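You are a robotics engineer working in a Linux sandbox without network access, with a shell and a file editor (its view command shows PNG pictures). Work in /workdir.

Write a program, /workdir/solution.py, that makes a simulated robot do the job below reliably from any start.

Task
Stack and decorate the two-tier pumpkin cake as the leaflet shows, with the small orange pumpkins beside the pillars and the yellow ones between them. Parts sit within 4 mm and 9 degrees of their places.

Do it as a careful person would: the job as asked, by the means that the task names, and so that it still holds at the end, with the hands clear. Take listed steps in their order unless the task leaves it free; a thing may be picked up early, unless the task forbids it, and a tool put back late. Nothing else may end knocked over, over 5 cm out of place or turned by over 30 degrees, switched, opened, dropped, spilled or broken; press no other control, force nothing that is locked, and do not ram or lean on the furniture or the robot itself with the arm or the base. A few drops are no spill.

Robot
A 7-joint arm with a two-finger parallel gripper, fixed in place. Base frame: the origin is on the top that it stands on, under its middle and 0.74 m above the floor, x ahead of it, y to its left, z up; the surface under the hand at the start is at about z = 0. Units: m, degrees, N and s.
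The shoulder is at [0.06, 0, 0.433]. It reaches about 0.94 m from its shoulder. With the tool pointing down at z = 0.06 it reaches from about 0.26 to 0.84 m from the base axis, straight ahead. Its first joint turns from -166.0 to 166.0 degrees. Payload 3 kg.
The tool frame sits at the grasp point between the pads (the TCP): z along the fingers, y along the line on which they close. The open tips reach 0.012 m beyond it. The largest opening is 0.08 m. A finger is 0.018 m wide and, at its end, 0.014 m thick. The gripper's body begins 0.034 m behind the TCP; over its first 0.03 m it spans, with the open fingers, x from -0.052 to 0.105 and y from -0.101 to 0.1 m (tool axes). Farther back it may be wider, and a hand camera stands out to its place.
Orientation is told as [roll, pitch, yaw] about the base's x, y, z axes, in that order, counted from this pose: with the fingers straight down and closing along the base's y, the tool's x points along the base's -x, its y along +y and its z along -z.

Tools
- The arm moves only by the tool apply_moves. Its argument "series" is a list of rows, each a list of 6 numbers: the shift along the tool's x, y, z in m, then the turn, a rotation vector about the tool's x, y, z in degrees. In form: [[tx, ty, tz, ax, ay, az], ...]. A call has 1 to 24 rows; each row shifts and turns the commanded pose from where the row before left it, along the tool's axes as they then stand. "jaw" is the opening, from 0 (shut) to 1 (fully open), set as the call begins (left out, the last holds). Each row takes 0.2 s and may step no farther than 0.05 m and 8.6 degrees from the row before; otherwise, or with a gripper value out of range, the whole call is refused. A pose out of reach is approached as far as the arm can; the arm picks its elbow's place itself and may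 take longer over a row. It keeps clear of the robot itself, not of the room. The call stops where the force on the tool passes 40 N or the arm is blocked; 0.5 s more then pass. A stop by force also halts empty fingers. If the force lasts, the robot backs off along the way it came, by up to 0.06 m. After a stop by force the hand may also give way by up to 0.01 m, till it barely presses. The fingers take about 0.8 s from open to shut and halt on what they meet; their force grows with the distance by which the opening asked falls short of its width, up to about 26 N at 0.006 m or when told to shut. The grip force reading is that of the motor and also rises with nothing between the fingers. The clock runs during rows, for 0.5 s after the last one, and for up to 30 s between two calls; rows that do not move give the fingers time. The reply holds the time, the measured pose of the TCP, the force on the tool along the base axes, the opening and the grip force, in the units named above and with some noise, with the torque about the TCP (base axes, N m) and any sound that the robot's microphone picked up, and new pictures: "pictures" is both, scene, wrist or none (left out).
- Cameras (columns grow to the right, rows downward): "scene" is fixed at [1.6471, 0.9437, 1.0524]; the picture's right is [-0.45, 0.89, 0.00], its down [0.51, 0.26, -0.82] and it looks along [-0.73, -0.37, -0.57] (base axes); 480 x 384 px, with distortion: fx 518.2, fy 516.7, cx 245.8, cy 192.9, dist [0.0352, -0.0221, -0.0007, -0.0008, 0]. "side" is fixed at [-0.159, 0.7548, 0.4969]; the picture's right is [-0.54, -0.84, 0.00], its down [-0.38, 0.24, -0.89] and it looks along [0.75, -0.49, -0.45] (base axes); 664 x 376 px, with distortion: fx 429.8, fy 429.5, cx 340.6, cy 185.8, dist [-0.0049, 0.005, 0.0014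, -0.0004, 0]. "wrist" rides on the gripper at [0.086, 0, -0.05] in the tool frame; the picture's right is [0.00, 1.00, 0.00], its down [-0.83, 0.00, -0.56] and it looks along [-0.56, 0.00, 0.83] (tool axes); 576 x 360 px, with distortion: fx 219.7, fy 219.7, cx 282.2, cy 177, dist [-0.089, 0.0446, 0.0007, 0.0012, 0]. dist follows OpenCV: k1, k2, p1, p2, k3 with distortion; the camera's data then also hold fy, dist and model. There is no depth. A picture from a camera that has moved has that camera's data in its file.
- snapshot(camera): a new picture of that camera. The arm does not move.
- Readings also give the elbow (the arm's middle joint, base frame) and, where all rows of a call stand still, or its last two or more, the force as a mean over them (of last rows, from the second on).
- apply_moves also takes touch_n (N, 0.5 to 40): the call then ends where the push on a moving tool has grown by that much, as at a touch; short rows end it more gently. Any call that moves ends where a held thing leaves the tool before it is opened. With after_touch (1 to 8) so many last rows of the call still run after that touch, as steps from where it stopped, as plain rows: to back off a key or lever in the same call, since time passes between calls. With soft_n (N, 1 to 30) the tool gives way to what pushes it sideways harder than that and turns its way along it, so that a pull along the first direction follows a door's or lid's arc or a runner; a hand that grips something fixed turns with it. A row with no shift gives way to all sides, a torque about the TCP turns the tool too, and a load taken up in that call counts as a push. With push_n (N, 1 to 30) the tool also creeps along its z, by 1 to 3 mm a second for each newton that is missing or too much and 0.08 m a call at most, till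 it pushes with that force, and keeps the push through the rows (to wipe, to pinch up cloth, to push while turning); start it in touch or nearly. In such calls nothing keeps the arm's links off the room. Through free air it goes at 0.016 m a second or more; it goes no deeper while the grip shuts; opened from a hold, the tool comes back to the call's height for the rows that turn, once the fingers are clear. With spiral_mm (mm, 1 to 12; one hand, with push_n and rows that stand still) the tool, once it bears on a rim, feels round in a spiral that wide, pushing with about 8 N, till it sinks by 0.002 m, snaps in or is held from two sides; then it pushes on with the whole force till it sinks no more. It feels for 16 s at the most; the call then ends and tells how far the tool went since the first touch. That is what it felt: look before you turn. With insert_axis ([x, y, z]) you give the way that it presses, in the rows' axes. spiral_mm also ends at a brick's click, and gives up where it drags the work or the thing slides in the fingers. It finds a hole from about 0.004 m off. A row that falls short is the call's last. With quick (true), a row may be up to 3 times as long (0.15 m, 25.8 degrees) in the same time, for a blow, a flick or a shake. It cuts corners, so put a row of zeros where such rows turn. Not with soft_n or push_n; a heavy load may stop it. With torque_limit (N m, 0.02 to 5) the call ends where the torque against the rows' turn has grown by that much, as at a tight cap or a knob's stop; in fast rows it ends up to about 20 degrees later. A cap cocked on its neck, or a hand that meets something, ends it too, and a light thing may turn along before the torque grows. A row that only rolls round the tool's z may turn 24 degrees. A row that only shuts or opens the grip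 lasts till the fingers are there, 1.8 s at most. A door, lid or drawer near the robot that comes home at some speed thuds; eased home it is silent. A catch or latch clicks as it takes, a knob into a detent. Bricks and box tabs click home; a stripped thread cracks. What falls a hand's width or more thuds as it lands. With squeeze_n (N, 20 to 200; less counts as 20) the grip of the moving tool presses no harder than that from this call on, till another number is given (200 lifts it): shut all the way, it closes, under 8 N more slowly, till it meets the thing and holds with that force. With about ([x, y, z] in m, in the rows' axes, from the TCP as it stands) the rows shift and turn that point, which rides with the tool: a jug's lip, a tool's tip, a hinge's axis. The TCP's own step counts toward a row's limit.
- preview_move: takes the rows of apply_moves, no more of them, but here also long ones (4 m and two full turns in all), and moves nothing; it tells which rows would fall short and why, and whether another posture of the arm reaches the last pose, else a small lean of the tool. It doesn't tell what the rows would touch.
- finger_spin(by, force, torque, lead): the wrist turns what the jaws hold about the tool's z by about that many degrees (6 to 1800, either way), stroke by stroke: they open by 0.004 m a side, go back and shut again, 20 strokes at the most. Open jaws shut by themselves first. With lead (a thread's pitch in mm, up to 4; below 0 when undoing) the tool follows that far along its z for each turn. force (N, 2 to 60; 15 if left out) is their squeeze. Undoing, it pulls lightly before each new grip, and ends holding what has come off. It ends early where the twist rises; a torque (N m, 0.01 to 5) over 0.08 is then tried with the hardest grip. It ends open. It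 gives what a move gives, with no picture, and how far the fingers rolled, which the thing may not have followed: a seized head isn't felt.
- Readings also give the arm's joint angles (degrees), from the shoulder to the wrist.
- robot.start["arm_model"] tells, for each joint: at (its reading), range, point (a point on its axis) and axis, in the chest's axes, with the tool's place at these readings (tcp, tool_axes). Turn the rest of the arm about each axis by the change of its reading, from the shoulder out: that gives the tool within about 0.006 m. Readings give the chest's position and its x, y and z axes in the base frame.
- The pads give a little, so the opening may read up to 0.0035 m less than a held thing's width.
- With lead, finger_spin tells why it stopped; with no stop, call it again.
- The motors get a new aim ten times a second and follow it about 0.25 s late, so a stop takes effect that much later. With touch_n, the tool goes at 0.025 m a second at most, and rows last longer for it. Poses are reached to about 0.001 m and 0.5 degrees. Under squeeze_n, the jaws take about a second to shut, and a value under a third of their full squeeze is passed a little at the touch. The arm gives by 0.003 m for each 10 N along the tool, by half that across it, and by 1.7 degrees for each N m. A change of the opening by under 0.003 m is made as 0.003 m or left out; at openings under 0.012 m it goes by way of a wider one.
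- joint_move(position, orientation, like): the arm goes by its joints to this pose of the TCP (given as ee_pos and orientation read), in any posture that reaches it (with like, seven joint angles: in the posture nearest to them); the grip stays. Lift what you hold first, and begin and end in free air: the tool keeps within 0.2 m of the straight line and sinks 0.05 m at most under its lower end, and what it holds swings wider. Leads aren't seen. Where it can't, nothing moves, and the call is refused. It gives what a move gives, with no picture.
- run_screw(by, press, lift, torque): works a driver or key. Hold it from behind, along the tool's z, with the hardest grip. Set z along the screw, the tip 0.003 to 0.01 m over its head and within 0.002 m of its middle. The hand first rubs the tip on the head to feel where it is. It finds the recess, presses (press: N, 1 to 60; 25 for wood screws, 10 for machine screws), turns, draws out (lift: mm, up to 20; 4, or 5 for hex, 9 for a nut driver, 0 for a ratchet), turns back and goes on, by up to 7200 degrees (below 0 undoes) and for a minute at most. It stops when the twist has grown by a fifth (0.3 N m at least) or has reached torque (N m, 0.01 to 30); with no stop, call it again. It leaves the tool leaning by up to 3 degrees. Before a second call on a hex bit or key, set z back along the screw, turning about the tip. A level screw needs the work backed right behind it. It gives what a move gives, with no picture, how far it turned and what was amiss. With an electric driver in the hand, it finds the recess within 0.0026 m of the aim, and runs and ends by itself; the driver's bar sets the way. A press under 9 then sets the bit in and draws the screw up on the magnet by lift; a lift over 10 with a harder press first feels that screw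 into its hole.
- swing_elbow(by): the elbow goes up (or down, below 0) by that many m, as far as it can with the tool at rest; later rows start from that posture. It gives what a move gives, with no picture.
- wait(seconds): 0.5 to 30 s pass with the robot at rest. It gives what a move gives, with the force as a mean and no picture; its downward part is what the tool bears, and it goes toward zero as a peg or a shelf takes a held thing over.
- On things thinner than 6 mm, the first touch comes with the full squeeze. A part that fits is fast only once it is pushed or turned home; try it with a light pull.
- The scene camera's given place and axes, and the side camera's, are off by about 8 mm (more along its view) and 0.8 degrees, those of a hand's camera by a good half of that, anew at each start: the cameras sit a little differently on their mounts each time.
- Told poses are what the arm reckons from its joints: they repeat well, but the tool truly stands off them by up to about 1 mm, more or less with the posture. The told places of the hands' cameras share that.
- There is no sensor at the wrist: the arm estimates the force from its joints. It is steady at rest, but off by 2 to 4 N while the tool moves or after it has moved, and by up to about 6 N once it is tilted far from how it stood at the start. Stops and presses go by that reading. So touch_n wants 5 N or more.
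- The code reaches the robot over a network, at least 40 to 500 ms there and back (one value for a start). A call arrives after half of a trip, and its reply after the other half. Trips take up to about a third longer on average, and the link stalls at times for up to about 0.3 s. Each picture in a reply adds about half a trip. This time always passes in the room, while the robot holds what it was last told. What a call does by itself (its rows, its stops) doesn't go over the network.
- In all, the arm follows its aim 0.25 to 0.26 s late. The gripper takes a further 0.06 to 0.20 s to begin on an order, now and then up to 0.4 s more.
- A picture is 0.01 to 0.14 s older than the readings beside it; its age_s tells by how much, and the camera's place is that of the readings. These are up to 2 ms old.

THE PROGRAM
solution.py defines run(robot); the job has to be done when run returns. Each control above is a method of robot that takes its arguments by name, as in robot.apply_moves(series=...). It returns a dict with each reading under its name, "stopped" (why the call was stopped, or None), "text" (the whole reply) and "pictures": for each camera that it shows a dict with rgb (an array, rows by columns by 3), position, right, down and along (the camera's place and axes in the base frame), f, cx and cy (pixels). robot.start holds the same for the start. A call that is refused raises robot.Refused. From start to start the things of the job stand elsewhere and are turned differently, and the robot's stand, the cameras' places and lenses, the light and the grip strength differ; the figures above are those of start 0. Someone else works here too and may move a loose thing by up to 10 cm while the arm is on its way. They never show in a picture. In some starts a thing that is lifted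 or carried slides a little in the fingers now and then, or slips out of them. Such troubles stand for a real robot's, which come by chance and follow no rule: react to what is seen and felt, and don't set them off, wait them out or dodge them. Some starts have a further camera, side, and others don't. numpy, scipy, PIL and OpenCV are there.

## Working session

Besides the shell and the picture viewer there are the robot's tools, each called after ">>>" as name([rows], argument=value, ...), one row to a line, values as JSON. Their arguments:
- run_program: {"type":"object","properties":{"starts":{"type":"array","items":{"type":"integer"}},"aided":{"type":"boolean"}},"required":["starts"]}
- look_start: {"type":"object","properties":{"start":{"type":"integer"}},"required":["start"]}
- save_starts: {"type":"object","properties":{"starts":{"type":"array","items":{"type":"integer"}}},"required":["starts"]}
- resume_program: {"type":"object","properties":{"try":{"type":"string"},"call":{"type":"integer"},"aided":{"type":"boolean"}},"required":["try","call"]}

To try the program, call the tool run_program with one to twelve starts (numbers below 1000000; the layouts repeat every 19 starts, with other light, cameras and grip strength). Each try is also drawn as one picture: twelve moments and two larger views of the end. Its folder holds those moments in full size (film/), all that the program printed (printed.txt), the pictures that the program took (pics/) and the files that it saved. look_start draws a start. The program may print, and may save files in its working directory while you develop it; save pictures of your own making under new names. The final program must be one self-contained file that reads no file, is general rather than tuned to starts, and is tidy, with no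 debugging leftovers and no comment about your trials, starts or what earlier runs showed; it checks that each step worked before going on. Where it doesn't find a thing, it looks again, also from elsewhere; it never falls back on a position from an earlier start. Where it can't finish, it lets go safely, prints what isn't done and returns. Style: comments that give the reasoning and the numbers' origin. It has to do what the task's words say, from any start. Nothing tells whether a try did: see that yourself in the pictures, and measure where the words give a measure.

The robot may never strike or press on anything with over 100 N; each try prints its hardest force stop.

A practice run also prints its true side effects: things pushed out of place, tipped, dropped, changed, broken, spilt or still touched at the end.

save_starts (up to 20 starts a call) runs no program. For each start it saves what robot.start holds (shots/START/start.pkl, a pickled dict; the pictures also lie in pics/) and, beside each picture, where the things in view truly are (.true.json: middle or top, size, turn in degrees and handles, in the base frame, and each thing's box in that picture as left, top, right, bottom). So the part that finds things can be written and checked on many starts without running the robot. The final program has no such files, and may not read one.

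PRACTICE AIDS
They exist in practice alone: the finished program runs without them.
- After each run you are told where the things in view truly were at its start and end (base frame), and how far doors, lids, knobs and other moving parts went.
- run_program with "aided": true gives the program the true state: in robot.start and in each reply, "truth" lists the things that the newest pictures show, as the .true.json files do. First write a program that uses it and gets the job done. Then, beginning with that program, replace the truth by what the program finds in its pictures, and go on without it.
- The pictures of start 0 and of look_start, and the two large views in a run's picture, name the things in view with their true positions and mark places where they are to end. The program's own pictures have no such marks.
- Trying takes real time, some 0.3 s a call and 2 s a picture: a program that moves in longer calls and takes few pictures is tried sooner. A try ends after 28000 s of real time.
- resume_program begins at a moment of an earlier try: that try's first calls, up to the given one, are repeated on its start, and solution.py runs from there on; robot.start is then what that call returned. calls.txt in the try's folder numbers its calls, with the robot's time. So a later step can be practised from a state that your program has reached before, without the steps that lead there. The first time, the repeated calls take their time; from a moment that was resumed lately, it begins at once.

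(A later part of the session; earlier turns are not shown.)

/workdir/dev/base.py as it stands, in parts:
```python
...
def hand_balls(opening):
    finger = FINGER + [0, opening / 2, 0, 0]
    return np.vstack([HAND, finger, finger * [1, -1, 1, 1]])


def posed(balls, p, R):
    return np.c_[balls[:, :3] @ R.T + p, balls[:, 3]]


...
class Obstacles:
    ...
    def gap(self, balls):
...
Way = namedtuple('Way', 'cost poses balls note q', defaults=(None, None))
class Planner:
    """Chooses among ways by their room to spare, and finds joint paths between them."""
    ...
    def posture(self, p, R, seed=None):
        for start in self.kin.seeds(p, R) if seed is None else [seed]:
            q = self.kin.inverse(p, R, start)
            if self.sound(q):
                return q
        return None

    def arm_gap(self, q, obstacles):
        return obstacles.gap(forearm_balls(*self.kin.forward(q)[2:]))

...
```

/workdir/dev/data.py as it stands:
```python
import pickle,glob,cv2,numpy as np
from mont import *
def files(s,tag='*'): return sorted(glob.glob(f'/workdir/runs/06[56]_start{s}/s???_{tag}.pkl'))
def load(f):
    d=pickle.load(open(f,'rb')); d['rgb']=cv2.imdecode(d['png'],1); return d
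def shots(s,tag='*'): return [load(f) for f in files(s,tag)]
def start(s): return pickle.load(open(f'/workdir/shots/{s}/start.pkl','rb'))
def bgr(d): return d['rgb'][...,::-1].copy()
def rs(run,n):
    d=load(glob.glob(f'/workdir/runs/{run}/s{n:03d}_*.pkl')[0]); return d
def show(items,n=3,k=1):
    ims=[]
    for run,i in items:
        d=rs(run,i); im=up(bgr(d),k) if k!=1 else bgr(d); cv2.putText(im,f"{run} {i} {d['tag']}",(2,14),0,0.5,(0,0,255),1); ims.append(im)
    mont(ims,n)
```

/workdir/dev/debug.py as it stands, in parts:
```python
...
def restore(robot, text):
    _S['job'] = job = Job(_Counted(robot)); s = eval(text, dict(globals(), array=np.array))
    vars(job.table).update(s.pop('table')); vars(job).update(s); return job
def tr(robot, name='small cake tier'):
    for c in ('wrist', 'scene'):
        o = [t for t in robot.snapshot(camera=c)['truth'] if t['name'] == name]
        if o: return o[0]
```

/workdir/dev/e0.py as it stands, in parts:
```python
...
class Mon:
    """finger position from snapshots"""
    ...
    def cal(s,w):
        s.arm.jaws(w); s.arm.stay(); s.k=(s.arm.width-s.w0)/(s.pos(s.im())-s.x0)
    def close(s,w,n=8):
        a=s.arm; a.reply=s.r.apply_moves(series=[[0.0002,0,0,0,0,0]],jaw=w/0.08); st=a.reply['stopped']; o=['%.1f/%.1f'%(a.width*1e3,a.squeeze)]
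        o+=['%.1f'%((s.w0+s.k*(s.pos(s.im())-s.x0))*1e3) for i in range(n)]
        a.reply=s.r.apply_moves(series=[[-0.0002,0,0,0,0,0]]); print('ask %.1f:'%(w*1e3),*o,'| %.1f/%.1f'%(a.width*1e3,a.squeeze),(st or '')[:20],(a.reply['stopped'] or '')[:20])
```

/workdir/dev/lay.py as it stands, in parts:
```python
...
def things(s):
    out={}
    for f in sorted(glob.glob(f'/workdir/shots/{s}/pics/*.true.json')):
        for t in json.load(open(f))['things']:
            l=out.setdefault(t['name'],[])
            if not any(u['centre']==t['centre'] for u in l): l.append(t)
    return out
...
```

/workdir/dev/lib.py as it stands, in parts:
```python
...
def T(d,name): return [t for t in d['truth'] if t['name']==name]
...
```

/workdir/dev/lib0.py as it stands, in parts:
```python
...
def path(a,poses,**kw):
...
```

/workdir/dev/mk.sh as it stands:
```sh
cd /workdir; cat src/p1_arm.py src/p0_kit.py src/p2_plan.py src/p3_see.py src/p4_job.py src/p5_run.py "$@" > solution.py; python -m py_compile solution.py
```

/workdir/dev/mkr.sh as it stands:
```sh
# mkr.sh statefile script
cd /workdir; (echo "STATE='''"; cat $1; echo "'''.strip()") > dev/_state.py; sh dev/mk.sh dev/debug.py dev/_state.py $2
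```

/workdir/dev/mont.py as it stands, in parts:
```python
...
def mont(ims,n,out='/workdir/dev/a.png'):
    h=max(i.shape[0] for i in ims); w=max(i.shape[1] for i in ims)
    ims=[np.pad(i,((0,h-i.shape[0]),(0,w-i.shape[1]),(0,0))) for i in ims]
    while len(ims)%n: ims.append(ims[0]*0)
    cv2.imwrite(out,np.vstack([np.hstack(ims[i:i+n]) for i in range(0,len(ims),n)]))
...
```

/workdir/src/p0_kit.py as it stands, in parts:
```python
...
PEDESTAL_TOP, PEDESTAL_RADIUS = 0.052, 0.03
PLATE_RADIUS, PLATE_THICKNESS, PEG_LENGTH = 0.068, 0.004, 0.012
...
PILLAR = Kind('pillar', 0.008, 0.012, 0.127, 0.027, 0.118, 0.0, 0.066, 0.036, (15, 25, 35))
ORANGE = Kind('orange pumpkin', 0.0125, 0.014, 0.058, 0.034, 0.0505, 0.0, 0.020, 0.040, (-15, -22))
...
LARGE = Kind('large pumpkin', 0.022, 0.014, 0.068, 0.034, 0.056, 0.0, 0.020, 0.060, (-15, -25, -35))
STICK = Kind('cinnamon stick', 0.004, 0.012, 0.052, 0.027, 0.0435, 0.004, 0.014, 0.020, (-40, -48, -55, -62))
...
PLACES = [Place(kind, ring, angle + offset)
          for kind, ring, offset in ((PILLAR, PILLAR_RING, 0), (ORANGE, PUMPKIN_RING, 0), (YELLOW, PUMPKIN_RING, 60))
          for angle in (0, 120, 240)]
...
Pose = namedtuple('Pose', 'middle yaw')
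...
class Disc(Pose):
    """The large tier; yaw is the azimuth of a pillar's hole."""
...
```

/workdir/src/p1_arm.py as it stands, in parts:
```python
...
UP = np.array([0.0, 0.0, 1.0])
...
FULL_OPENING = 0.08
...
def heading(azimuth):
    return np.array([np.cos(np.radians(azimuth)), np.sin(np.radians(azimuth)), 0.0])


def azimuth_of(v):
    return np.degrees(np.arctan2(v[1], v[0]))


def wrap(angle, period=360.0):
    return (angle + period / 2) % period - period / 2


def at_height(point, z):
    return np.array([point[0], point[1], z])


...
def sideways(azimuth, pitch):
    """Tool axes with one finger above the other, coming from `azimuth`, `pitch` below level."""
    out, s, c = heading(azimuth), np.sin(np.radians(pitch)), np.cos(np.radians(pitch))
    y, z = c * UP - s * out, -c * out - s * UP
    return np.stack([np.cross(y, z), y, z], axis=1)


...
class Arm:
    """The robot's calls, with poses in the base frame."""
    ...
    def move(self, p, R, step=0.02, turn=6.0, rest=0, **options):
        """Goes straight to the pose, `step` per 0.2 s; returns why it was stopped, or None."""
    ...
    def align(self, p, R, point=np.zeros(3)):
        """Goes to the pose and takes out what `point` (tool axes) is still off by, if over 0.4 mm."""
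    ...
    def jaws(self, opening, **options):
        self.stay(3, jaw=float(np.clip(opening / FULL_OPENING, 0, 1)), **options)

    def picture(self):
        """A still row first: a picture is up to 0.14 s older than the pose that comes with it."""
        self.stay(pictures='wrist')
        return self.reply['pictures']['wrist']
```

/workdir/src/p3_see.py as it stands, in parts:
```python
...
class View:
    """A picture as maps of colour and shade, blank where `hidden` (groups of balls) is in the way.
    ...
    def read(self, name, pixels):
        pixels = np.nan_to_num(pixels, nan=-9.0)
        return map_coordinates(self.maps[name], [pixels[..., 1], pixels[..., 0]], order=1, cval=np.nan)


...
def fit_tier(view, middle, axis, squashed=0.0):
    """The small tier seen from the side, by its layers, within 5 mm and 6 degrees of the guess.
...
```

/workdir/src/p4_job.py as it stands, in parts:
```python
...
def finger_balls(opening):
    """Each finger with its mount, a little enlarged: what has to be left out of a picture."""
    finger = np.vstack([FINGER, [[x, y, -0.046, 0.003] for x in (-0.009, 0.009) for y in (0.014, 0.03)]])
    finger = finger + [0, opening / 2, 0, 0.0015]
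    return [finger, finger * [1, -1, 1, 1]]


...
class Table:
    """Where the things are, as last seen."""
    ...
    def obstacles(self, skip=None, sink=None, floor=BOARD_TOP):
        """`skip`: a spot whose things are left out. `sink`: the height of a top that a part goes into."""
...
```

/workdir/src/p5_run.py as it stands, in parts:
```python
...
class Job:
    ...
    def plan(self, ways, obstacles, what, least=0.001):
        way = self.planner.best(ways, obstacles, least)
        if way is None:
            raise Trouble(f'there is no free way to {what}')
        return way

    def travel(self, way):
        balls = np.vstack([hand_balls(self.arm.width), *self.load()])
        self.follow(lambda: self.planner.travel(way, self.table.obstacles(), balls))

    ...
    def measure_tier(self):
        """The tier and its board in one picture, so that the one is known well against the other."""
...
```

View /workdir/runs/107_start2/film.png

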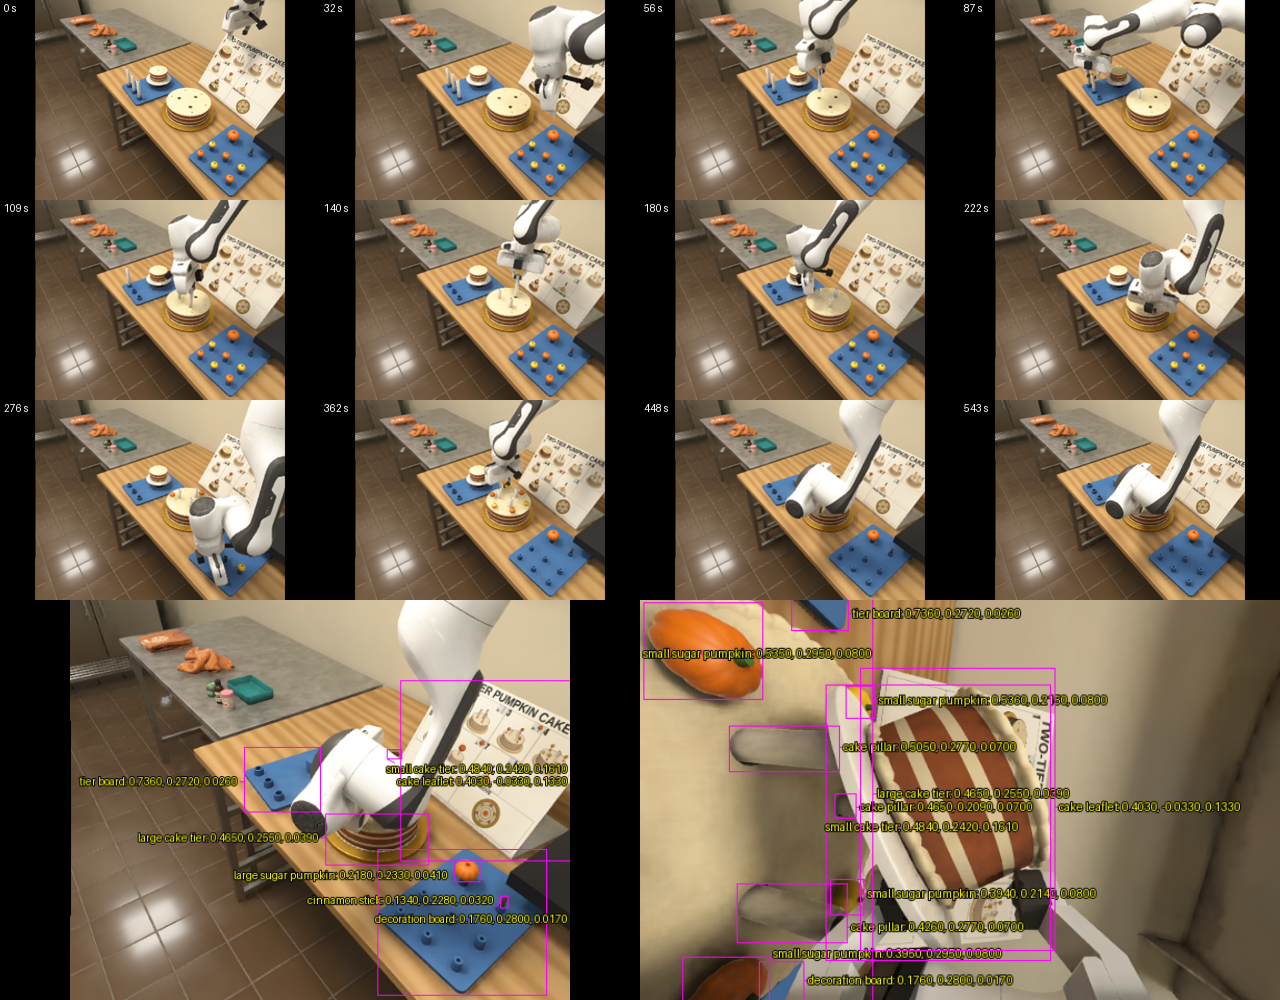

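```bash
cd /workdir; ls runs/107_start2/pics | grep png | head -4 | tr '\n' ' '; ls runs/092_start2/*.pkl | sed -n 38,46p | tr '\n' ' '; ls runs/092_start5/*.pkl | sed -n 38,46p | tr '\n' ' '; cat dev/mont.py; cd dev; python - <<'EOF'
from data import *
fs=sorted(glob.glob('/workdir/runs/107_start2/pics/*.png'))[:3]
ims=[cv2.imread(f) for f in fs]
for run in ('092_start2','092_start5'):
    for f in sorted(glob.glob(f'/workdir/runs/{run}/s*_sightheldtier.pkl'))[1:]+sorted(glob.glob(f'/workdir/runs/{run}/s*_stacktier.pkl'))[-1:]:
        d=load(f); ims.append(bgr(d)); print(f[-40:],[ (t['centre'],t['yaw'],t['tilt']) for t in d['truth'] if t['name']=='small cake tier'])
mont(ims[:2]+ims[3:],2)
EOF
```

```text
320_wrist.png 322_wrist.png 325_wrist.png 327_wrist.png runs/092_start2/s037_measuretier.pkl runs/092_start2/s038_taketier.pkl runs/092_start2/s039_sightheldtier.pkl runs/092_start2/s040_sightheldtier.pkl runs/092_start2/s041_stacktier.pkl runs/092_start2/s042_pick.pkl runs/092_start2/s043_comeover.pkl runs/092_start2/s044_setin.pkl runs/092_start2/s045_pick.pkl runs/092_start5/s037_taketier.pkl runs/092_start5/s038_sightheldtier.pkl runs/092_start5/s039_sightheldtier.pkl runs/092_start5/s040_stacktier.pkl runs/092_start5/s041_overview.pkl runs/092_start5/s042_locatecake.pkl runs/092_start5/s043_lookatboards.pkl runs/092_start5/s044_locatecake.pkl runs/092_start5/s045_measuretier.pkl import cv2,numpy as np,sys
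def mont(ims,n,out='/workdir/dev/a.png'):
    h=max(i.shape[0] for i in ims); w=max(i.shape[1] for i in ims)
    ims=[np.pad(i,((0,h-i.shape[0]),(0,w-i.shape[1]),(0,0))) for i in ims]
    while len(ims)%n: ims.append(ims[0]*0)
    cv2.imwrite(out,np.vstack([np.hstack(ims[i:i+n]) for i in range(0,len(ims),n)]))
def up(i,k): return cv2.resize(i,None,fx=k,fy=k,interpolation=cv2.INTER_CUBIC)
def gam(i,g): return (255*(i/255.)**g).astype(np.uint8)
r/runs/092_start2/s040_sightheldtier.pkl [([0.469, 0.247, 0.229], 180.0, 18)]
rkdir/runs/092_start2/s041_stacktier.pkl [([0.466, 0.256, 0.148], 180.0, 0)]
r/runs/092_start5/s039_sightheldtier.pkl [([0.468, 0.246, 0.229], -179.0, 17)]
rkdir/runs/092_start5/s040_stacktier.pkl [([0.47, 0.255, 0.152], 179.0, 9)]
```

View /workdir/dev/a.png

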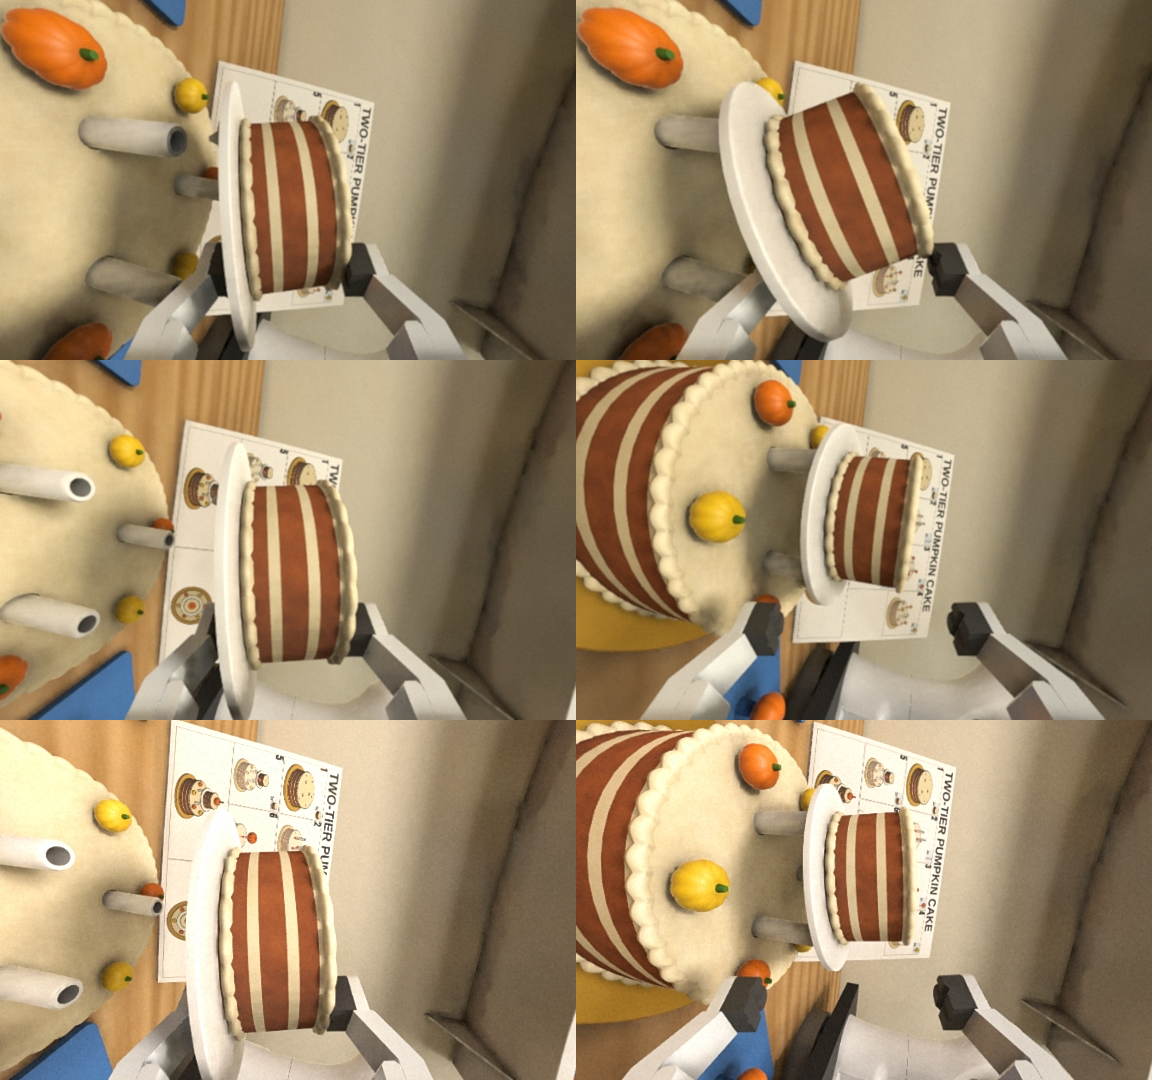

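```bash
cd /workdir; cat > dev/e.py <<'EOF'
def run(robot):
    arm=Arm(robot); _S['job']=Job(robot); az=azimuth_of(-arm.R[:,2])
    p=at_height(arm.p,0.40)-0.12*heading(azimuth_of(arm.p)); print(arm.move(p,arm.R,step=0.01),arm.move(p,sideways(az,-35),turn=3),arm.width,arm.squeeze,arm.R[2,2])
    arm.jaws(0.056); m=Mon(robot,arm); m.cal(0.053)
    for w in (50,49,48,47,46,45,44,50,49,48,47,46,45):
        arm.jaws(0.055); t=tr(robot); print(np.round(arm.R.T@(t['centre']-arm.p)*1e3)[2],end=' '); m.close(w/1e3,12)
        if t['centre'][2]<0.2: break
EOF
sh dev/mk.sh dev/debug.py dev/e0.py dev/e.py
```

```text
(no output)
```

>>> resume_program(try="092_start2", call=269, aided=true)

```text
start 2: the program ran to its end; ended at 448 s after 23 calls; force stops 0; side effects: none; picture: runs/108_start2/film.png
truly, at the start (base frame, m): cake pillar middle [0.682, 0.393, 0.07], turned 175.0 degrees; cake pillar middle [0.747, 0.386, 0.07], turned 175.0 degrees; cake pillar middle [0.812, 0.38, 0.07], turned 175.0 degrees; small sugar pumpkin middle [0.234, 0.394, 0.036], turned -177.0 degrees; small sugar pumpkin middle [0.169, 0.39, 0.036], turned -177.0 degrees; small sugar pumpkin middle [0.173, 0.325, 0.036], turned -177.0 degrees; small sugar pumpkin middle [0.238, 0.329, 0.036], turned -177.0 degrees; small sugar pumpkin middle [0.104, 0.386, 0.036], turned -177.0 degrees; small sugar pumpkin middle [0.108, 0.322, 0.036], turned -177.0 degrees; small cake tier middle [0.733, 0.237, 0.073], turned 175.0 degrees; large sugar pumpkin middle [0.218, 0.233, 0.041], turned -177.0 degrees; cinnamon stick middle [0.134, 0.228, 0.032], turned -177.0 degrees; cake leaflet middle [0.403, -0.033, 0.133], turned 173.0 degrees; large cake tier middle [0.465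, 0.255, 0.039], turned -180.0 degrees
truly, at the end (base frame, m): cake pillar middle [0.504, 0.277, 0.07], turned -146.0 degrees; cake pillar middle [0.426, 0.277, 0.07], turned -95.0 degrees; cake pillar middle [0.466, 0.21, 0.07], turned -95.0 degrees; small sugar pumpkin middle [0.535, 0.295, 0.08], turned 108.0 degrees; small sugar pumpkin middle [0.465, 0.335, 0.08], turned -167.0 degrees; small sugar pumpkin middle [0.465, 0.174, 0.08], turned -12.0 degrees; small sugar pumpkin middle [0.394, 0.214, 0.08], turned 154.0 degrees; small sugar pumpkin middle [0.394, 0.296, 0.08], turned -136.0 degrees; small sugar pumpkin middle [0.535, 0.215, 0.08], turned 34.0 degrees; small cake tier middle [0.606, 0.094, 0.039], turned 171.0 degrees; large sugar pumpkin middle [0.218, 0.233, 0.041], turned -177.0 degrees; cinnamon stick middle [0.134, 0.228, 0.032], turned -177.0 degrees; large cake tier middle [0.465, 0.255, 0.039], turned 180.0 degrees; tier board middle [0.736, 0.272, 0.026], turned 175.0 degrees
None None 0.0462 5.9 0.5750017489145111
-110.0 ask 50.0: 50.3/0.0 49.7 49.7 49.7 49.7 49.7 49.7 49.7 49.7 49.8 49.8 49.7 49.7 | 50.3/0.0
```

```bash
cd /workdir; cat > dev/e.py <<'EOF'
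def run(robot):
    arm=Arm(robot); _S['job']=Job(robot); az=azimuth_of(-arm.R[:,2])
    p=at_height(arm.p,0.50)-0.15*heading(azimuth_of(arm.p)); print(arm.move(p,arm.R,step=0.01),arm.move(p,sideways(az,-62),turn=3),arm.width,arm.squeeze,arm.R[2,2])
    m=Mon(robot,arm); m.cal(0.051)
    for w in (48,47,46,45,44,48,47,46,45,44,43,42):
        arm.jaws(0.0515); t=tr(robot); print(np.round(arm.R.T@(t['centre']-arm.p)*1e3)[2],end=' '); m.close(w/1e3,12)
        if t['centre'][2]<0.2: break
EOF
sh dev/mk.sh dev/debug.py dev/e0.py dev/e.py
```

```text
(no output)
```

>>> resume_program(try="092_start2", call=269, aided=true)

```text
start 2: the program ran to its end; ended at 521 s after 200 calls; force stops 0; side effects: cake upper broken; cake upper is still touched; picture: runs/109_start2/film.png
truly, at the start (base frame, m): cake pillar middle [0.682, 0.393, 0.07], turned 175.0 degrees; cake pillar middle [0.747, 0.386, 0.07], turned 175.0 degrees; cake pillar middle [0.812, 0.38, 0.07], turned 175.0 degrees; small sugar pumpkin middle [0.234, 0.394, 0.036], turned -177.0 degrees; small sugar pumpkin middle [0.169, 0.39, 0.036], turned -177.0 degrees; small sugar pumpkin middle [0.173, 0.325, 0.036], turned -177.0 degrees; small sugar pumpkin middle [0.238, 0.329, 0.036], turned -177.0 degrees; small sugar pumpkin middle [0.104, 0.386, 0.036], turned -177.0 degrees; small sugar pumpkin middle [0.108, 0.322, 0.036], turned -177.0 degrees; small cake tier middle [0.733, 0.237, 0.073], turned 175.0 degrees; large sugar pumpkin middle [0.218, 0.233, 0.041], turned -177.0 degrees; cinnamon stick middle [0.134, 0.228, 0.032], turned -177.0 degrees; cake leaflet middle [0.403, -0.033, 0.133], turned 173.0 degrees; large cake tier middle [0.465, 0.255, 0.039],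 turned -180.0 degrees
truly, at the end (base frame, m): cake pillar middle [0.504, 0.277, 0.07], turned -146.0 degrees; cake pillar middle [0.426, 0.277, 0.07], turned -95.0 degrees; cake pillar middle [0.466, 0.21, 0.07], turned -95.0 degrees; small sugar pumpkin middle [0.535, 0.295, 0.08], turned 108.0 degrees; small sugar pumpkin middle [0.465, 0.335, 0.08], turned -167.0 degrees; small sugar pumpkin middle [0.465, 0.174, 0.08], turned -12.0 degrees; small sugar pumpkin middle [0.394, 0.214, 0.08], turned 154.0 degrees; small sugar pumpkin middle [0.394, 0.296, 0.08], turned -136.0 degrees; small sugar pumpkin middle [0.535, 0.215, 0.08], turned 34.0 degrees; small cake tier middle [0.591, 0.192, 0.522], turned -177.0 degrees; large sugar pumpkin middle [0.218, 0.233, 0.041], turned -177.0 degrees; cinnamon stick middle [0.134, 0.228, 0.032], turned -177.0 degrees
None None 0.0462 5.8 0.8837656300886934
33.0 ask 48.0: 47.9/3.6 48.2 48.0 48.3 48.2 48.1 47.9 47.8 48.0 48.0 47.8 47.9 48.0 | 47.9/4.0  stopped in row 1: th
32.0 ask 47.0: 47.6/2.0 47.7 47.5 47.5 48.1 47.9 47.4 47.8 47.9 47.7 47.8 47.4 47.9 | 47.6/1.9 stopped in row 1: th 
33.0 ask 46.0: 39.4/11.7 44.2 46.8 47.1 46.9 47.1 47.2 46.8 46.7 46.9 47.0 46.9 47.1 | 46.6/2.1 stopped in row 1: th 
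34.0 ask 45.0: 45.6/2.6 45.8 46.4 46.4 46.1 46.3 46.2 46.2 46.3 46.1 46.0 45.9 46.0 | 45.6/2.7  
33.0 ask 44.0: 44.2/4.0 45.2 45.1 45.2 45.1 45.2 45.2 45.2 45.1 45.4 45.2 45.0 45.4 | 44.2/3.7  stopped in row 1: th
33.0 ask 48.0: 46.6/2.0 47.0 47.0 46.9 47.1 47.0 47.2 47.1 46.9 46.9 47.2 47.0 47.1 | 46.6/2.6 stopped in row 1: th 
34.0 ask 47.0: 47.3/1.8 47.9 47.9 47.5 47.5 47.8 47.7 47.6 47.7 47.8 48.0 47.5 47.5 | 47.3/1.4  
33.0 ask 46.0: 40.1/2.9 46.1 46.4 46.4 46.7 46.5 46.4 46.5 46.9 46.3 46.7 46.5 46.6 | 46.2/1.7 stopped in row 1: th 
33.0 ask 45.0: 44.9/7.6 45.6 44.7 44.5 43.7 46.4 46.9 45.9 46.1 43.9 45.1 46.2 46.5 | 45.2/1.3  
33.0 ask 44.0: 43.2/9.7 44.1 40.4 45.2 45.3 45.8 45.8 45.4 45.0 40.9 45.1 45.6 46.1 | 44.5/2.1  
34.0 ask 43.0: 43.9/3.7 44.7 44.4 44.5 44.6 44.5 44.4 44.6 44.4 44.5 44.5 44.8 44.5 | 43.5/3.3  
35.0 ask 42.0: 43.9/6.9 44.6 44.7 44.3 44.4 44.2 44.4 44.0 44.3 44.4 44.3 44.1 44.3 | 43.5/6.0
```

```bash
cd /workdir; ls -d runs/0[123]* | tr '\n' ' '; for r in runs/03[2-9]*; do echo "== $r"; grep -v "^\(chest\|joint\|elbow\|moment\|mean\)" $r/printed.txt | cut -c1-170 | tail -7; done
```

```text
runs/010_start0 runs/011_start0 runs/011_start1 runs/011_start12 runs/011_start4 runs/012_start0 runs/013_start0 runs/014_start0 runs/015_start0 runs/016_start0 runs/017_start0 runs/018_start0 runs/019_start0 runs/020_start0 runs/021_start0 runs/022_start0 runs/023_start0 runs/024_start0 runs/025_start0 runs/026_start0 runs/027_start0 runs/028_start0 runs/029_start0 runs/030_start0 runs/031_start0 runs/032_start0 runs/033_start0 runs/034_start0 runs/035_start0 runs/036_start0 runs/037_start0 runs/038_start0 runs/039_start0 == runs/032_start0
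a24      shift -11.2 side  0.5 z  57.8 tilt 24 yaw -175.0 tip r  58.6 w 0.0018 f 25.4 err [ 0.4 -0.3 -1. ] []
   th 21
a27      shift -13.4 side  0.4 z  62.8 tilt 24 yaw -175.0 tip r  59.2 w 0.0022 f 26.2 err [-0.2  0.3 -0.8] []
   th 18
a31      shift -17.5 side -0.2 z  72.4 tilt 21 yaw -175.0 tip r  58.2 w 0.0022 f 26.1 err [ 0.4  0.3 -0.6] []
lift     shift -22.1 side -0.2 z 107.2 tilt 8 yaw -177.0 tip r  58.5 w 0.0022 f 26.2 err [-0.   0.3 -0.7] []
level    shift -23.1 side  0.3 z 193.0 tilt 3 yaw -177.0 tip r  58.5 w 0.0022 f 26.3 err [ 0.2  0.4 -0.4] []
== runs/033_start0
   th 21
a27      shift -13.3 side -0.5 z  63.7 tilt 23 yaw -175.0 tip r  58.2 w 0.0022 f 25.7 err [ 0.1 -0.3 -0.8] []
   th 18
a31      shift -17.0 side  0.3 z  73.3 tilt 20 yaw -175.0 tip r  58.2 w 0.0022 f 26.2 err [-0.4  0.5 -0.3] []
lift     shift -22.0 side -1.0 z 107.2 tilt 7 yaw -177.0 tip r  58.5 w 0.0022 f 26.2 err [-0.   0.5 -0.1] []
level    shift -21.7 side -0.1 z 194.0 tilt 3 yaw -177.0 tip r  57.4 w 0.0022 f 26.0 err [-0.3  0.2 -0.6] []
level    shift -21.7 side -0.1 z 194.0 tilt 3 yaw -177.0 tip r  57.4 w 0.0022 f 26.1 err [-0.3  0.2 -0.6] []
== runs/034_start0
     wait 0.0155 17.2 262.8 None
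     wait 0.0155 17.1 268.5 None
  ask 0.03 -> 0.0302 0.0 269.6 None
  ask 0.012 -> 0.0155 16.4 271.6 None
     wait 0.0155 16.5 274.3 None
     wait 0.0155 16.5 279.9 None
  ask 0.04 -> 0.0403 0.1 281.2 None
== runs/035_start0
   th 21
a27      shift -11.5 side  0.9 z  61.3 tilt 27 yaw -175.0 tip r  57.3 w 0.004 f 7.1 err [ 0.2 -0.3 -0.9] []
   th 18
a31      shift -11.9 side  0.8 z  62.4 tilt 33 yaw -173.0 tip r  55.9 w 0.0047 f 10.8 err [-0.  -0.2 -0.8] []
lift     shift  -8.7 side  0.4 z  79.7 tilt 39 yaw -171.0 tip r  47.7 w 0.0065 f 16.3 err [-0.3  0.4 -0.7] []
level    shift  -6.5 side  0.9 z 156.9 tilt 44 yaw -168.0 tip r  42.3 w 0.0065 f 16.7 err [-0.6 -0.1 -1. ] []
level    shift  -4.9 side  0.5 z 156.2 tilt 45 yaw -168.0 tip r  40.7 w 0.0065 f 16.5 err [-0.6 -0.1 -1. ] []
== runs/036_start0
jm [0.16 0.52 0.2 ] err [-0.1  0.   0.2] deg [-0.1  0.3 -0.2] like [ 79.  20.  -0. 131.  -0.  29.  22.] q [78.7, 19.5, 0.3, 131.5, 0.2, 29.1, 22.0] fk err [ 0.6 -0.5  0.2
jm [0.16 0.52 0.2 ] err [-0.4 -0.1 -0.3] deg [ 0.  -0.1  0. ] like [ 79.  20.  -0. 131.  -0.  29. -68.] q [74.5, 19.6, 4.4, 131.6, -3.2, 28.9, -65.5] fk err [-0.2 -0.5  0
jm [0.16 0.52 0.2 ] err [-0.1 -0.1 -0.3] deg [0.1 0.  0.1] like [  79.   20.    0.  131.   -0.   29. -158.] q [76.3, 19.6, 2.6, 131.6, -1.7, 28.7, -156.8] fk err [ 0.5 -0
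== runs/037_start0
    th 18
a25      shift -20.7 side  2.1 z  52.0 tilt 0 yaw -177.0 tip r  72.2 w 0.0025 f 0.0 err [ 0.3 -0.9  0.7] []
    th 15
a30      shift -20.7 side  2.1 z  52.0 tilt 0 yaw -177.0 tip r  68.9 w 0.0025 f 0.1 err [ 0.3 -0.3  0.6] []
lift30   shift -20.7 side  2.1 z  52.0 tilt 0 yaw -177.0 tip r  67.3 w 0.0025 f 0.0 err [1.  0.1 0.3] []
level    shift -20.7 side  2.1 z  52.0 tilt 0 yaw -177.0 tip r  54.3 w 0.0025 f 0.1 err [ 0.7 -0.9 -0.3] []
later    shift -20.7 side  2.1 z  52.0 tilt 0 yaw -177.0 tip r  54.3 w 0.0025 f 0.0 err [ 0.7 -0.9 -0.3] []
== runs/038_start0
   th 24
go [0.7025 0.2392 0.1001] err mm [ 2.4 -0.   0.6] deg [ 0.1 -0.9 -0.5] F [5.1, -1.7, -1.1] M [0.18, -0.08, -0.57] w 0.0302 0.0 q [  37   55   -9   97 -101   50 -118] t 21
open     shift -16.3 side -0.4 z  52.2 tilt 8 yaw -176.0 tip r  77.5 w 0.0302 f 0.0 err [ 2.4 -0.   0.6] []
   th 32
set      shift -16.3 side -0.4 z  52.2 tilt 8 yaw -176.0 tip r  63.5 w 0.0702 f 0.1 err [ 1.5 -0.4 -0. ] []
go [0.6926 0.2451 0.0872] err mm [ 3.8 -2.   1.9] deg [-0.  -0.4 -0.3] F [11.5, -3.4, 2.0] M [0.49, 0.5, -0.36] w 0.0702 0.0 q [  34   54   -7   98  -98   44 -122] t 220.
away     shift -16.3 side -0.4 z  52.2 tilt 8 yaw -176.0 tip r 131.1 w 0.0702 f 0.2 err [ 0.  -0.6 -0.2] []
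== runs/039_start0
go [0.7178 0.2307 0.0928] err mm [-1.3  1.  -5. ] deg [ 1.7  2.3 -0.1] F [0.9, -3.4, -1.4] M [0.12, 0.03, -0.05] w 0.0018 25.9 q [  35   57   -8   95 -103   49 -118] t 20
a27      shift -18.7 side  1.1 z  55.7 tilt 23 yaw -175.0 tip r  60.6 w 0.0018 f 25.9 err [0. 0. 0.] []
   th 18
a31      shift -22.8 side  0.9 z  66.8 tilt 24 yaw -175.0 tip r  59.4 w 0.0022 f 26.3 err [-0.2  0.1 -0.6] []
lift     shift -26.5 side  0.4 z  94.8 tilt 16 yaw -176.0 tip r  59.2 w 0.0022 f 25.5 err [ 0.1  0.2 -0.5] []
level    shift -29.3 side  0.4 z 185.2 tilt 8 yaw -177.0 tip r  59.1 w 0.0025 f 26.1 err [ 0.1  0.2 -0.3] []
level    shift -29.6 side  0.8 z 182.4 tilt 11 yaw -177.0 tip r  59.3 w 0.0022 f 26.3 err [ 0.1  0.2 -0.3] []
```

```bash
cd /workdir; cp -r src src_sandwich; ls runs/092_start{0,9,11,12,5,2}/state*take_tier*; python - <<'EOF'
import json,glob
t=json.load(open(glob.glob('/workdir/shots/0/pics/*wrist*.true.json')[0]))
for x in (t if isinstance(t,list) else t.get('things',t)):
    if 'tier' in str(x): print(x)
EOF
cat > dev/e.py <<'EOF'
BITE=0.015; PITCH=20
def rim_pose(middle,pedestal,az,tilt,opening,pitch=PITCH,out=0.0,down=0.0):
    e=heading(az); lever=PEDESTAL_RADIUS+(middle-pedestal)@e+PLATE_RADIUS; t=np.radians(tilt)
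    rim=at_height(middle,PEDESTAL_TOP)+(PLATE_RADIUS+out+lever*(np.cos(t)-1))*e+(lever*np.sin(t)-down)*UP
    R=sideways(az,pitch); return rim+R@[0,opening/2,BITE-0.012],R
def rim_ways(table):
    for az in table.board.yaw+np.arange(0,360,3):
        off=wrap(az-table.board.yaw-60,120)
        if abs(off)<20: continue
        P=lambda *a,**k: rim_pose(table.tier,table.board.middle,az,*a,**k)
        poses=[P(0,0.08,out=0.025,down=-0.1),P(0,0.08,out=0.025,down=0.003),P(0,0.08,down=0.003),P(PITCH,0.08),P(PITCH,0.004)]
        yield Way(0.0,poses,[hand_balls(0.08)]*4+[hand_balls(0.004)],(az,off))
def run(robot):
    job=restore(robot,STATE); arm,table=job.arm,job.table
    arm.jaws(FULL_OPENING,squeeze_n=200); job.measure_tier()
    ob=table.obstacles(skip=table.board.middle,floor=0.0)
    way=job.plan(rim_ways(table),ob,'tier'); az,off=way.note; print('az',az,off,way.cost,way.q); e=heading(az)
    job.travel(way); arm.align(*way.poses[1])
    def rep(tag):
        pic=arm.picture(); t=[t for t in arm.reply['truth'] if t['name']=='small cake tier'][0]
        a=np.radians(t['tilt']); ax=np.cos(a)*UP-np.sin(a)*e; c=t['centre']-0.021*ax
        f=fit_tier(View(pic,job.mount,[posed(b,arm.p,arm.R) for b in finger_balls(arm.width)]),c,ax)
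        if f: c,ax=f[:2]
        print(tag,'' if f else 'nofit','al %.1f z %.1f tilt %.1f'%((c-table.board.middle)@e*1e3,c[2]*1e3,np.degrees(np.arcsin(-ax@e))),'mid',arm.R.T@(c-arm.p)*1e3,'ax',(arm.R.T@ax*57.3)[[0,2]],arm.force,arm.width,arm.squeeze,t['yaw'],t['tilt'])
        return c
    c=rep('start'); mid=at_height(c,0); ped=table.board.middle+mid-table.tier
    P=lambda *a,**k: rim_pose(mid,ped,az,*a,**k)
    arm.align(*P(0,0.08,down=0.003)); rep('under')
    for t in (0,5,10,15,20): arm.move(*P(t,0.08),step=0.003)
    rep('tipped')
    for w in (0.07,0.06,0.05,0.04,0.03,0.02,0.012):
        arm.jaws(w); arm.move(*P(PITCH,w),step=0.003)
        if w in (0.05,0.03,0.012): rep('w')
    arm.move(*P(PITCH,0.006)); arm.jaws(0.0); rep('shut')
    p=arm.aim[0]
    arm.move(p+0.01*UP,sideways(az,15),step=0.002,turn=1); rep('lift')
    arm.move(p+0.04*UP,sideways(az,8),step=0.004,turn=1); rep('lift')
    arm.move(p+0.14*UP,sideways(az,8),step=0.01); rep('high')
    for i in range(3): robot.wait(seconds=8); rep('wait')
EOF
sh dev/mkr.sh runs/092_start0/state*take_tier* dev/e.py 2>&1 | tail -1
```

```text
runs/092_start0/state237_take_tier.txt
runs/092_start0/state275_take_tier.txt
runs/092_start0/state292_take_tier.txt
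runs/092_start0/state309_take_tier.txt
runs/092_start11/state248_take_tier.txt
runs/092_start12/state235_take_tier.txt
runs/092_start2/state239_take_tier.txt
runs/092_start5/state242_take_tier.txt
runs/092_start5/state293_take_tier.txt
runs/092_start5/state308_take_tier.txt
runs/092_start5/state323_take_tier.txt
runs/092_start9/state240_take_tier.txt
runs/092_start9/state278_take_tier.txt
runs/092_start9/state295_take_tier.txt
runs/092_start9/state312_take_tier.txt
{'name': 'small cake tier', 'centre': [0.757, 0.209, 0.073], 'size': [0.136, 0.136, 0.066], 'yaw': -177.0, 'tilt': 0, 'foot_top_z': [0.04, 0.106], 'box': [365, 208, 439, 268]}
{'name': 'large cake tier', 'centre': [0.465, 0.255, 0.039], 'size': [0.25, 0.25, 0.078], 'yaw': -180.0, 'tilt': 0, 'foot_top_z': [0.0, 0.078], 'box': [385, -33, 622, 158]}
```

```bash
cd /workdir; sh dev/mkr.sh runs/092_start0/state237_take_tier.txt dev/e.py
```

```text
(no output)
```

>>> resume_program(try="092_start0", call=237, aided=true)

```text
start 0: the program crashed; ended at 382 s after 3 calls; force stops 0; side effects: none; picture: runs/110_start0/film.png
truly, at the start (base frame, m): cake pillar middle [0.684, 0.355, 0.07], turned -177.0 degrees; cake pillar middle [0.749, 0.358, 0.07], turned -177.0 degrees; cake pillar middle [0.814, 0.362, 0.07], turned -177.0 degrees; small sugar pumpkin middle [0.262, 0.37, 0.036], turned -178.0 degrees; small sugar pumpkin middle [0.198, 0.368, 0.036], turned -178.0 degrees; small sugar pumpkin middle [0.2, 0.303, 0.036], turned -178.0 degrees; small sugar pumpkin middle [0.265, 0.305, 0.036], turned -178.0 degrees; small sugar pumpkin middle [0.133, 0.365, 0.036], turned -178.0 degrees; small sugar pumpkin middle [0.135, 0.3, 0.036], turned -178.0 degrees; small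 cake tier middle [0.757, 0.209, 0.073], turned -177.0 degrees; large sugar pumpkin middle [0.244, 0.21, 0.041], turned -178.0 degrees; cinnamon stick middle [0.159, 0.206, 0.032], turned -178.0 degrees; cake leaflet middle [0.465, -0.025, 0.133], turned 180.0 degrees; large cake tier middle [0.465, 0.255, 0.039], turned -180.0 degrees
truly, at the end (base frame, m): cake pillar middle [0.503, 0.277, 0.07], turned -83.0 degrees; cake pillar middle [0.426, 0.277, 0.07], turned -109.0 degrees; cake pillar middle [0.464, 0.21, 0.07], turned -102.0 degrees; small sugar pumpkin middle [0.535, 0.296, 0.08], turned 112.0 degrees; small sugar pumpkin middle [0.465, 0.336, 0.08], turned -168.0 degrees; small sugar pumpkin middle [0.465, 0.174, 0.08], turned -12.0 degrees; small sugar pumpkin middle [0.394, 0.214, 0.08], turned 123.0 degrees; small sugar pumpkin middle [0.396, 0.296, 0.08], turned -133.0 degrees; small sugar pumpkin middle [0.535, 0.214, 0.08], turned 117.0 degrees; small cake tier middle [0.757, 0.209, 0.073], turned -177.0 degrees; large sugar pumpkin middle [0.244, 0.21, 0.041], turned -178.0 degrees; cinnamon stick middle [0.159, 0.206, 0.032], turned -178.0 degrees; tier board middle [0.755, 0.243, 0.026], turned -177.0 degrees; large cake tier middle [0.465, 0.255, 0.039], turned -180.0 degrees; cake leaflet middle [0.465, -0.025, 0.133], turned 180.0 degrees
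Traceback (most recent call last):
  File "solution.py", line 1797, in run
    way=job.plan(rim_ways(table),ob,'tier'); az,off=way.note; print('az',az,off,way.cost,way.q); e=heading(az)
  File "solution.py", line 1098, in plan
    raise Trouble(f'there is no free way to {what}')
<run_path>.Trouble: there is no free way to tier
```

```bash
cd /workdir; cat dev/offl.py | head -30; cat dev/lib.py | head -20; cat dev/lay.py | head -30
```

```text
import sys,time; sys.path.insert(0,'/workdir/dev')
for f in ('p1_arm','p0_kit','p2_plan','p4_job'): exec(open(f'/workdir/src/{f}.py').read())
from rect import start; from lay import things
class Rb: pass
def leaflet_box(c,yaw):
    R=turned('z',yaw)@turned('x',-30.5); f=np.array([c[0],c[1],0.133])+turned('z',yaw)@[0,-0.018,0]
    return (f+R@[0,0.03,0],R,np.array([0.21,0.03,0.154]))
def world(s):
    t=things(s); rb=Rb(); rb.start=start(s); arm=Arm(rb); pl=Planner(arm); w=Table()
    C=t.get('large cake tier',[dict(centre=[0.474,-0.184,0],yaw=135)])[0]; cy=C['yaw']-180
    w.cake=Disc(at_height(C['centre'],0),wrap(cy+30)); T=t['small cake tier'][0]; w.tier=Disc(at_height(T['centre'],0),wrap(T['yaw']-180+30))
    for n,k in (('cake pillar',PILLAR),('small sugar pumpkin',ORANGE),('large sugar pumpkin',LARGE),('cinnamon stick',STICK)): w.waiting+=[(k,at_height(u['centre'],0)) for u in t[n]]
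    w.leaflet=leaflet_box(w.cake.middle+0.28*heading(cy-90),cy+180)
    return w,pl
import sys,time,warnings
exec(''.join(open(f'/workdir/src/{n}.py').read() for n in ('p1_arm','p0_kit','p2_plan','p3_see','p4_job')))
from data import *
np.set_printoptions(suppress=True,precision=2,linewidth=200)
def fingers(d):
    f=np.vstack([FINGER,[[x,y,-0.046,0.003] for x in(-0.009,0.009) for y in (0.014,0.03)]])+[0,d['w']/2,0,0.0015]
    return [posed(f*[1,s,1,1],d['ee_pos'],d['R']) for s in (1,-1)]
def V(d,mount=np.zeros(6)): return View(d,mount,fingers(d) if 'w' in d else ())
def T(d,name): return [t for t in d['truth'] if t['name']==name]
M=pickle.load(open('/workdir/dev/mounts.pkl','rb'))
NM={'pillar':'cake pillar','orange pumpkin':'small sugar pumpkin','yellow pumpkin':'small sugar pumpkin','large pumpkin':'large sugar pumpkin','cinnamon stick':'cinnamon stick'}
KIND={k.name:k for k in (PILLAR,ORANGE,YELLOW,LARGE,STICK)}
def patch(d,v,P,r=30,k=3,text=''):
    u=v.pixels(P); im=up(cv2.getRectSubPix(bgr(d),(2*r,2*r),tuple(map(float,u))),k); cv2.drawMarker(im,(r*k,r*k),(0,255,0),0,8,1)
    cv2.putText(im,text,(2,12),0,0.45,(0,0,255),1); return im
import json,glob,numpy as np
def things(s):
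    out={}
    for f in sorted(glob.glob(f'/workdir/shots/{s}/pics/*.true.json')):
        for t in json.load(open(f))['things']:
            l=out.setdefault(t['name'],[])
            if not any(u['centre']==t['centre'] for u in l): l.append(t)
    return out
if __name__=='__main__':
  for s in range(19):
    t=things(s); C=t['large cake tier'][0]; T=t['small cake tier'][0]; Lf=t.get('cake leaflet',[dict(centre=[0,0],yaw=0)])[0]
    d=np.array(C['centre'][:2])-T['centre'][:2]; by=(T['yaw'])%360-180; cy=C['yaw']%360-180
    print(s,'T',T['centre'][:2],'by',by,'cy',cy,'dist %.3f'%np.linalg.norm(d),'dir rel board %.0f'%((np.degrees(np.arctan2(d[1],d[0]))-by)%360),'leaf',Lf['centre'][:2],Lf['yaw'],'reach %.3f'%np.hypot(T['centre'][0]-.06,T['centre'][1]),'side' if glob.glob(f'/workdir/shots/{s}/pics/*side.png') else '')
```

```bash
cd /workdir; cat > dev/w.py <<'EOF'
import sys; sys.path.insert(0,'/workdir/dev')
from lib import *
from lay import things
class Rb: pass
def world(s,done=True):
    t=things(s); rb=Rb(); rb.start=start(s); arm=Arm(rb); pl=Planner(arm); w=Table()
    C=t.get('large cake tier',[dict(centre=[0.474,-0.184,0],yaw=135)])[0]; cy=C['yaw']-180
    w.cake=Disc(at_height(C['centre'],0),wrap(cy+30)); T=t['small cake tier'][0]; w.tier=at_height(T['centre'],0); w.board=Pose(w.tier,wrap(T['yaw']-90))
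    for n,k in (('cake pillar',PILLAR),('small sugar pumpkin',ORANGE)): w.holders+=[(k,at_height(u['centre'],0)) for u in t[n]]
    for n,k in (('large sugar pumpkin',LARGE),('cinnamon stick',STICK)): w.waiting+=[(k,at_height(u['centre'],0)) for u in t[n]]
    w.filled=set(PLACES)
    L=t['cake leaflet'][0]; yaw=L['yaw']+90
    w.leaflet=Pose(at_height(L['centre'],0)-0.078*heading(yaw),yaw)
    return w,pl
EOF
grep -h "^ *[0-9]* c[0-9]* overview" runs/092_start0/log.txt | head -1; grep -o "'leaflet': Pose(middle=array(\[[^)]*), yaw=[^)]*)" runs/092_start0/state237_take_tier.txt; cat > dev/t.py <<'EOF'
from w import *
src=open('/workdir/dev/e.py').read(); exec(src[:src.index('def rim_ways')])
w,pl=world(0); print(w.leaflet,w.board)
ob=w.obstacles(skip=w.tier,floor=0.0)
for az in range(60,260,10):
    o=[]
    for pitch in (20,24,28):
        p,R=rim_pose(w.tier,w.tier,az,0,0.08,pitch,down=0.003); p2,_=rim_pose(w.tier,w.tier,az,pitch,0.004,pitch); q=pl.posture(p,R); q2=pl.posture(p2,R)
        o.append('%5.1f %5.1f %5s'%(ob.gap(posed(hand_balls(0.08),p,R))*1e3,ob.gap(posed(hand_balls(0.004),p2,R))*1e3,'-' if q is None else '%.0f'%(pl.arm_gap(q,ob)*1e3)))
    print(az,round(wrap(az-w.board.yaw-60,120)),' | '.join(o))
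EOF
cd dev; python t.py
```

```text
    5 c2 overview [461.8 252.    0. ] [463.4  76.6   0. ] [83, 108]
'leaflet': Pose(middle=array([0.463356 , 0.0757177, 0.       ]), yaw=np.float64(-89.65475806197735)
Pose(middle=array([0.47, 0.05, 0.  ]), yaw=270.0) Pose(middle=array([0.76, 0.21, 0.  ]), yaw=93.0)
60 27 -10.8 -14.1     - |  -9.1  -1.1     - |  -3.5  10.2     -
70 37 -11.2 -14.1     - |  -9.0  -3.2     - |  -3.5   8.7     -
80 47 -10.8 -12.3     - |  -8.3  -1.1     - |  -3.4   6.4     -
90 57 -14.9 -15.9     - | -11.5  -7.8     - |  -6.2   1.8     -
100 -53 -14.9 -15.9     - | -11.5  -7.9     - |  -6.2   1.8     -
110 -43 -11.2 -14.1    45 |  -9.3  -3.1    54 |  -3.5   8.5    57
120 -33 -11.2 -10.9    27 |  -6.7  -3.3    32 |  -2.9   8.5    37
130 -23  -5.0  -4.8     4 |  -3.0   0.6     9 |  -0.5  12.8    15
140 -13  -6.2  -9.7     3 |  -2.1   0.1    11 |   3.9  10.1    19
150 -3 -21.6 -21.9    20 | -13.4  -6.4    29 |  -5.1   9.0    36
160 7 -22.4 -21.9    32 | -13.9  -9.8    43 |  -5.4  -4.2    52
170 17 -11.4 -16.4    43 |  -5.0  -5.0    52 |   2.2   0.6    61
180 27  -8.0  -9.8    45 |   2.4   1.7    55 |   8.0   1.8    65
190 37   4.6   3.0     - |   9.0  11.9     - |  13.3  12.0     -
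200 47   4.8   5.7     - |   9.0  17.1     - |  13.3  28.7     -
210 57   4.8   5.7     - |   9.0  17.1     - |  13.3  28.7     -
220 -53   4.8   5.7     - |   9.0  17.1     - |  13.3  28.7     -
230 -43 -12.6 -16.8     - |   0.7   0.2     - |  11.4  14.7     -
240 -33 -36.9 -41.7     - | -22.8 -23.9     - |  -8.3  -5.2     -
250 -23 -54.7 -60.1     - | -40.1 -41.6     - | -25.0 -22.3     -
```

```bash
cd /workdir; python - <<'EOF'
s=open('/workdir/dev/e.py').read()
a=s.index("def rim_ways"); b=s.index("def run")
s=s[:a]+'''def rim_ways(table):
    for az in [180]:
        off=wrap(az-table.board.yaw-60,120)
        P=lambda *a,**k: rim_pose(table.tier,table.board.middle,az,*a,**k)
        poses=[P(0,0.08,32,out=0.025,down=-0.1),P(0,0.08,32,out=0.025,down=0.003),P(0,0.08,27,down=0.003),P(20,0.08),P(22,0.004,24)]
        yield Way(0.0,poses,[hand_balls(0.08)]*4+[hand_balls(0.004)],(az,off))
'''+s[b:]
s=s.replace("job.plan(rim_ways(table),ob,'tier')","job.plan(rim_ways(table),ob,'tier',least=-0.006)")
a=s.index("    arm.align(*P(0,0.08,down"); b=s.index("    p=arm.aim[0]")
s=s[:a]+'''    arm.align(*P(0,0.08,27,down=0.003)); rep('under')
    for t,pi in ((0,27),(5,25),(10,23),(15,21),(20,20)): arm.move(*P(t,0.08,pi),step=0.003,turn=1)
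    rep('tipped')
    for w,t,pi in ((0.07,20,20),(0.06,20,20),(0.05,20,20),(0.04,20,20),(0.03,20,20),(0.02,21,22),(0.012,22,23)):
        arm.jaws(w); arm.move(*P(t,w,pi),step=0.003)
        if w in (0.05,0.03,0.012): rep('w')
    arm.move(*P(22,0.008,24)); arm.jaws(0.0); rep('shut')
'''+s[b:]
s=s.replace("p+0.01*UP,sideways(az,15)","p+0.015*UP,sideways(az,18)").replace("p+0.04*UP,sideways(az,8)","p+0.05*UP,sideways(az,8)")
open('/workdir/dev/e.py','w').write(s)
EOF
sh dev/mkr.sh runs/092_start0/state237_take_tier.txt dev/e.py
```

```text
(no output)
```

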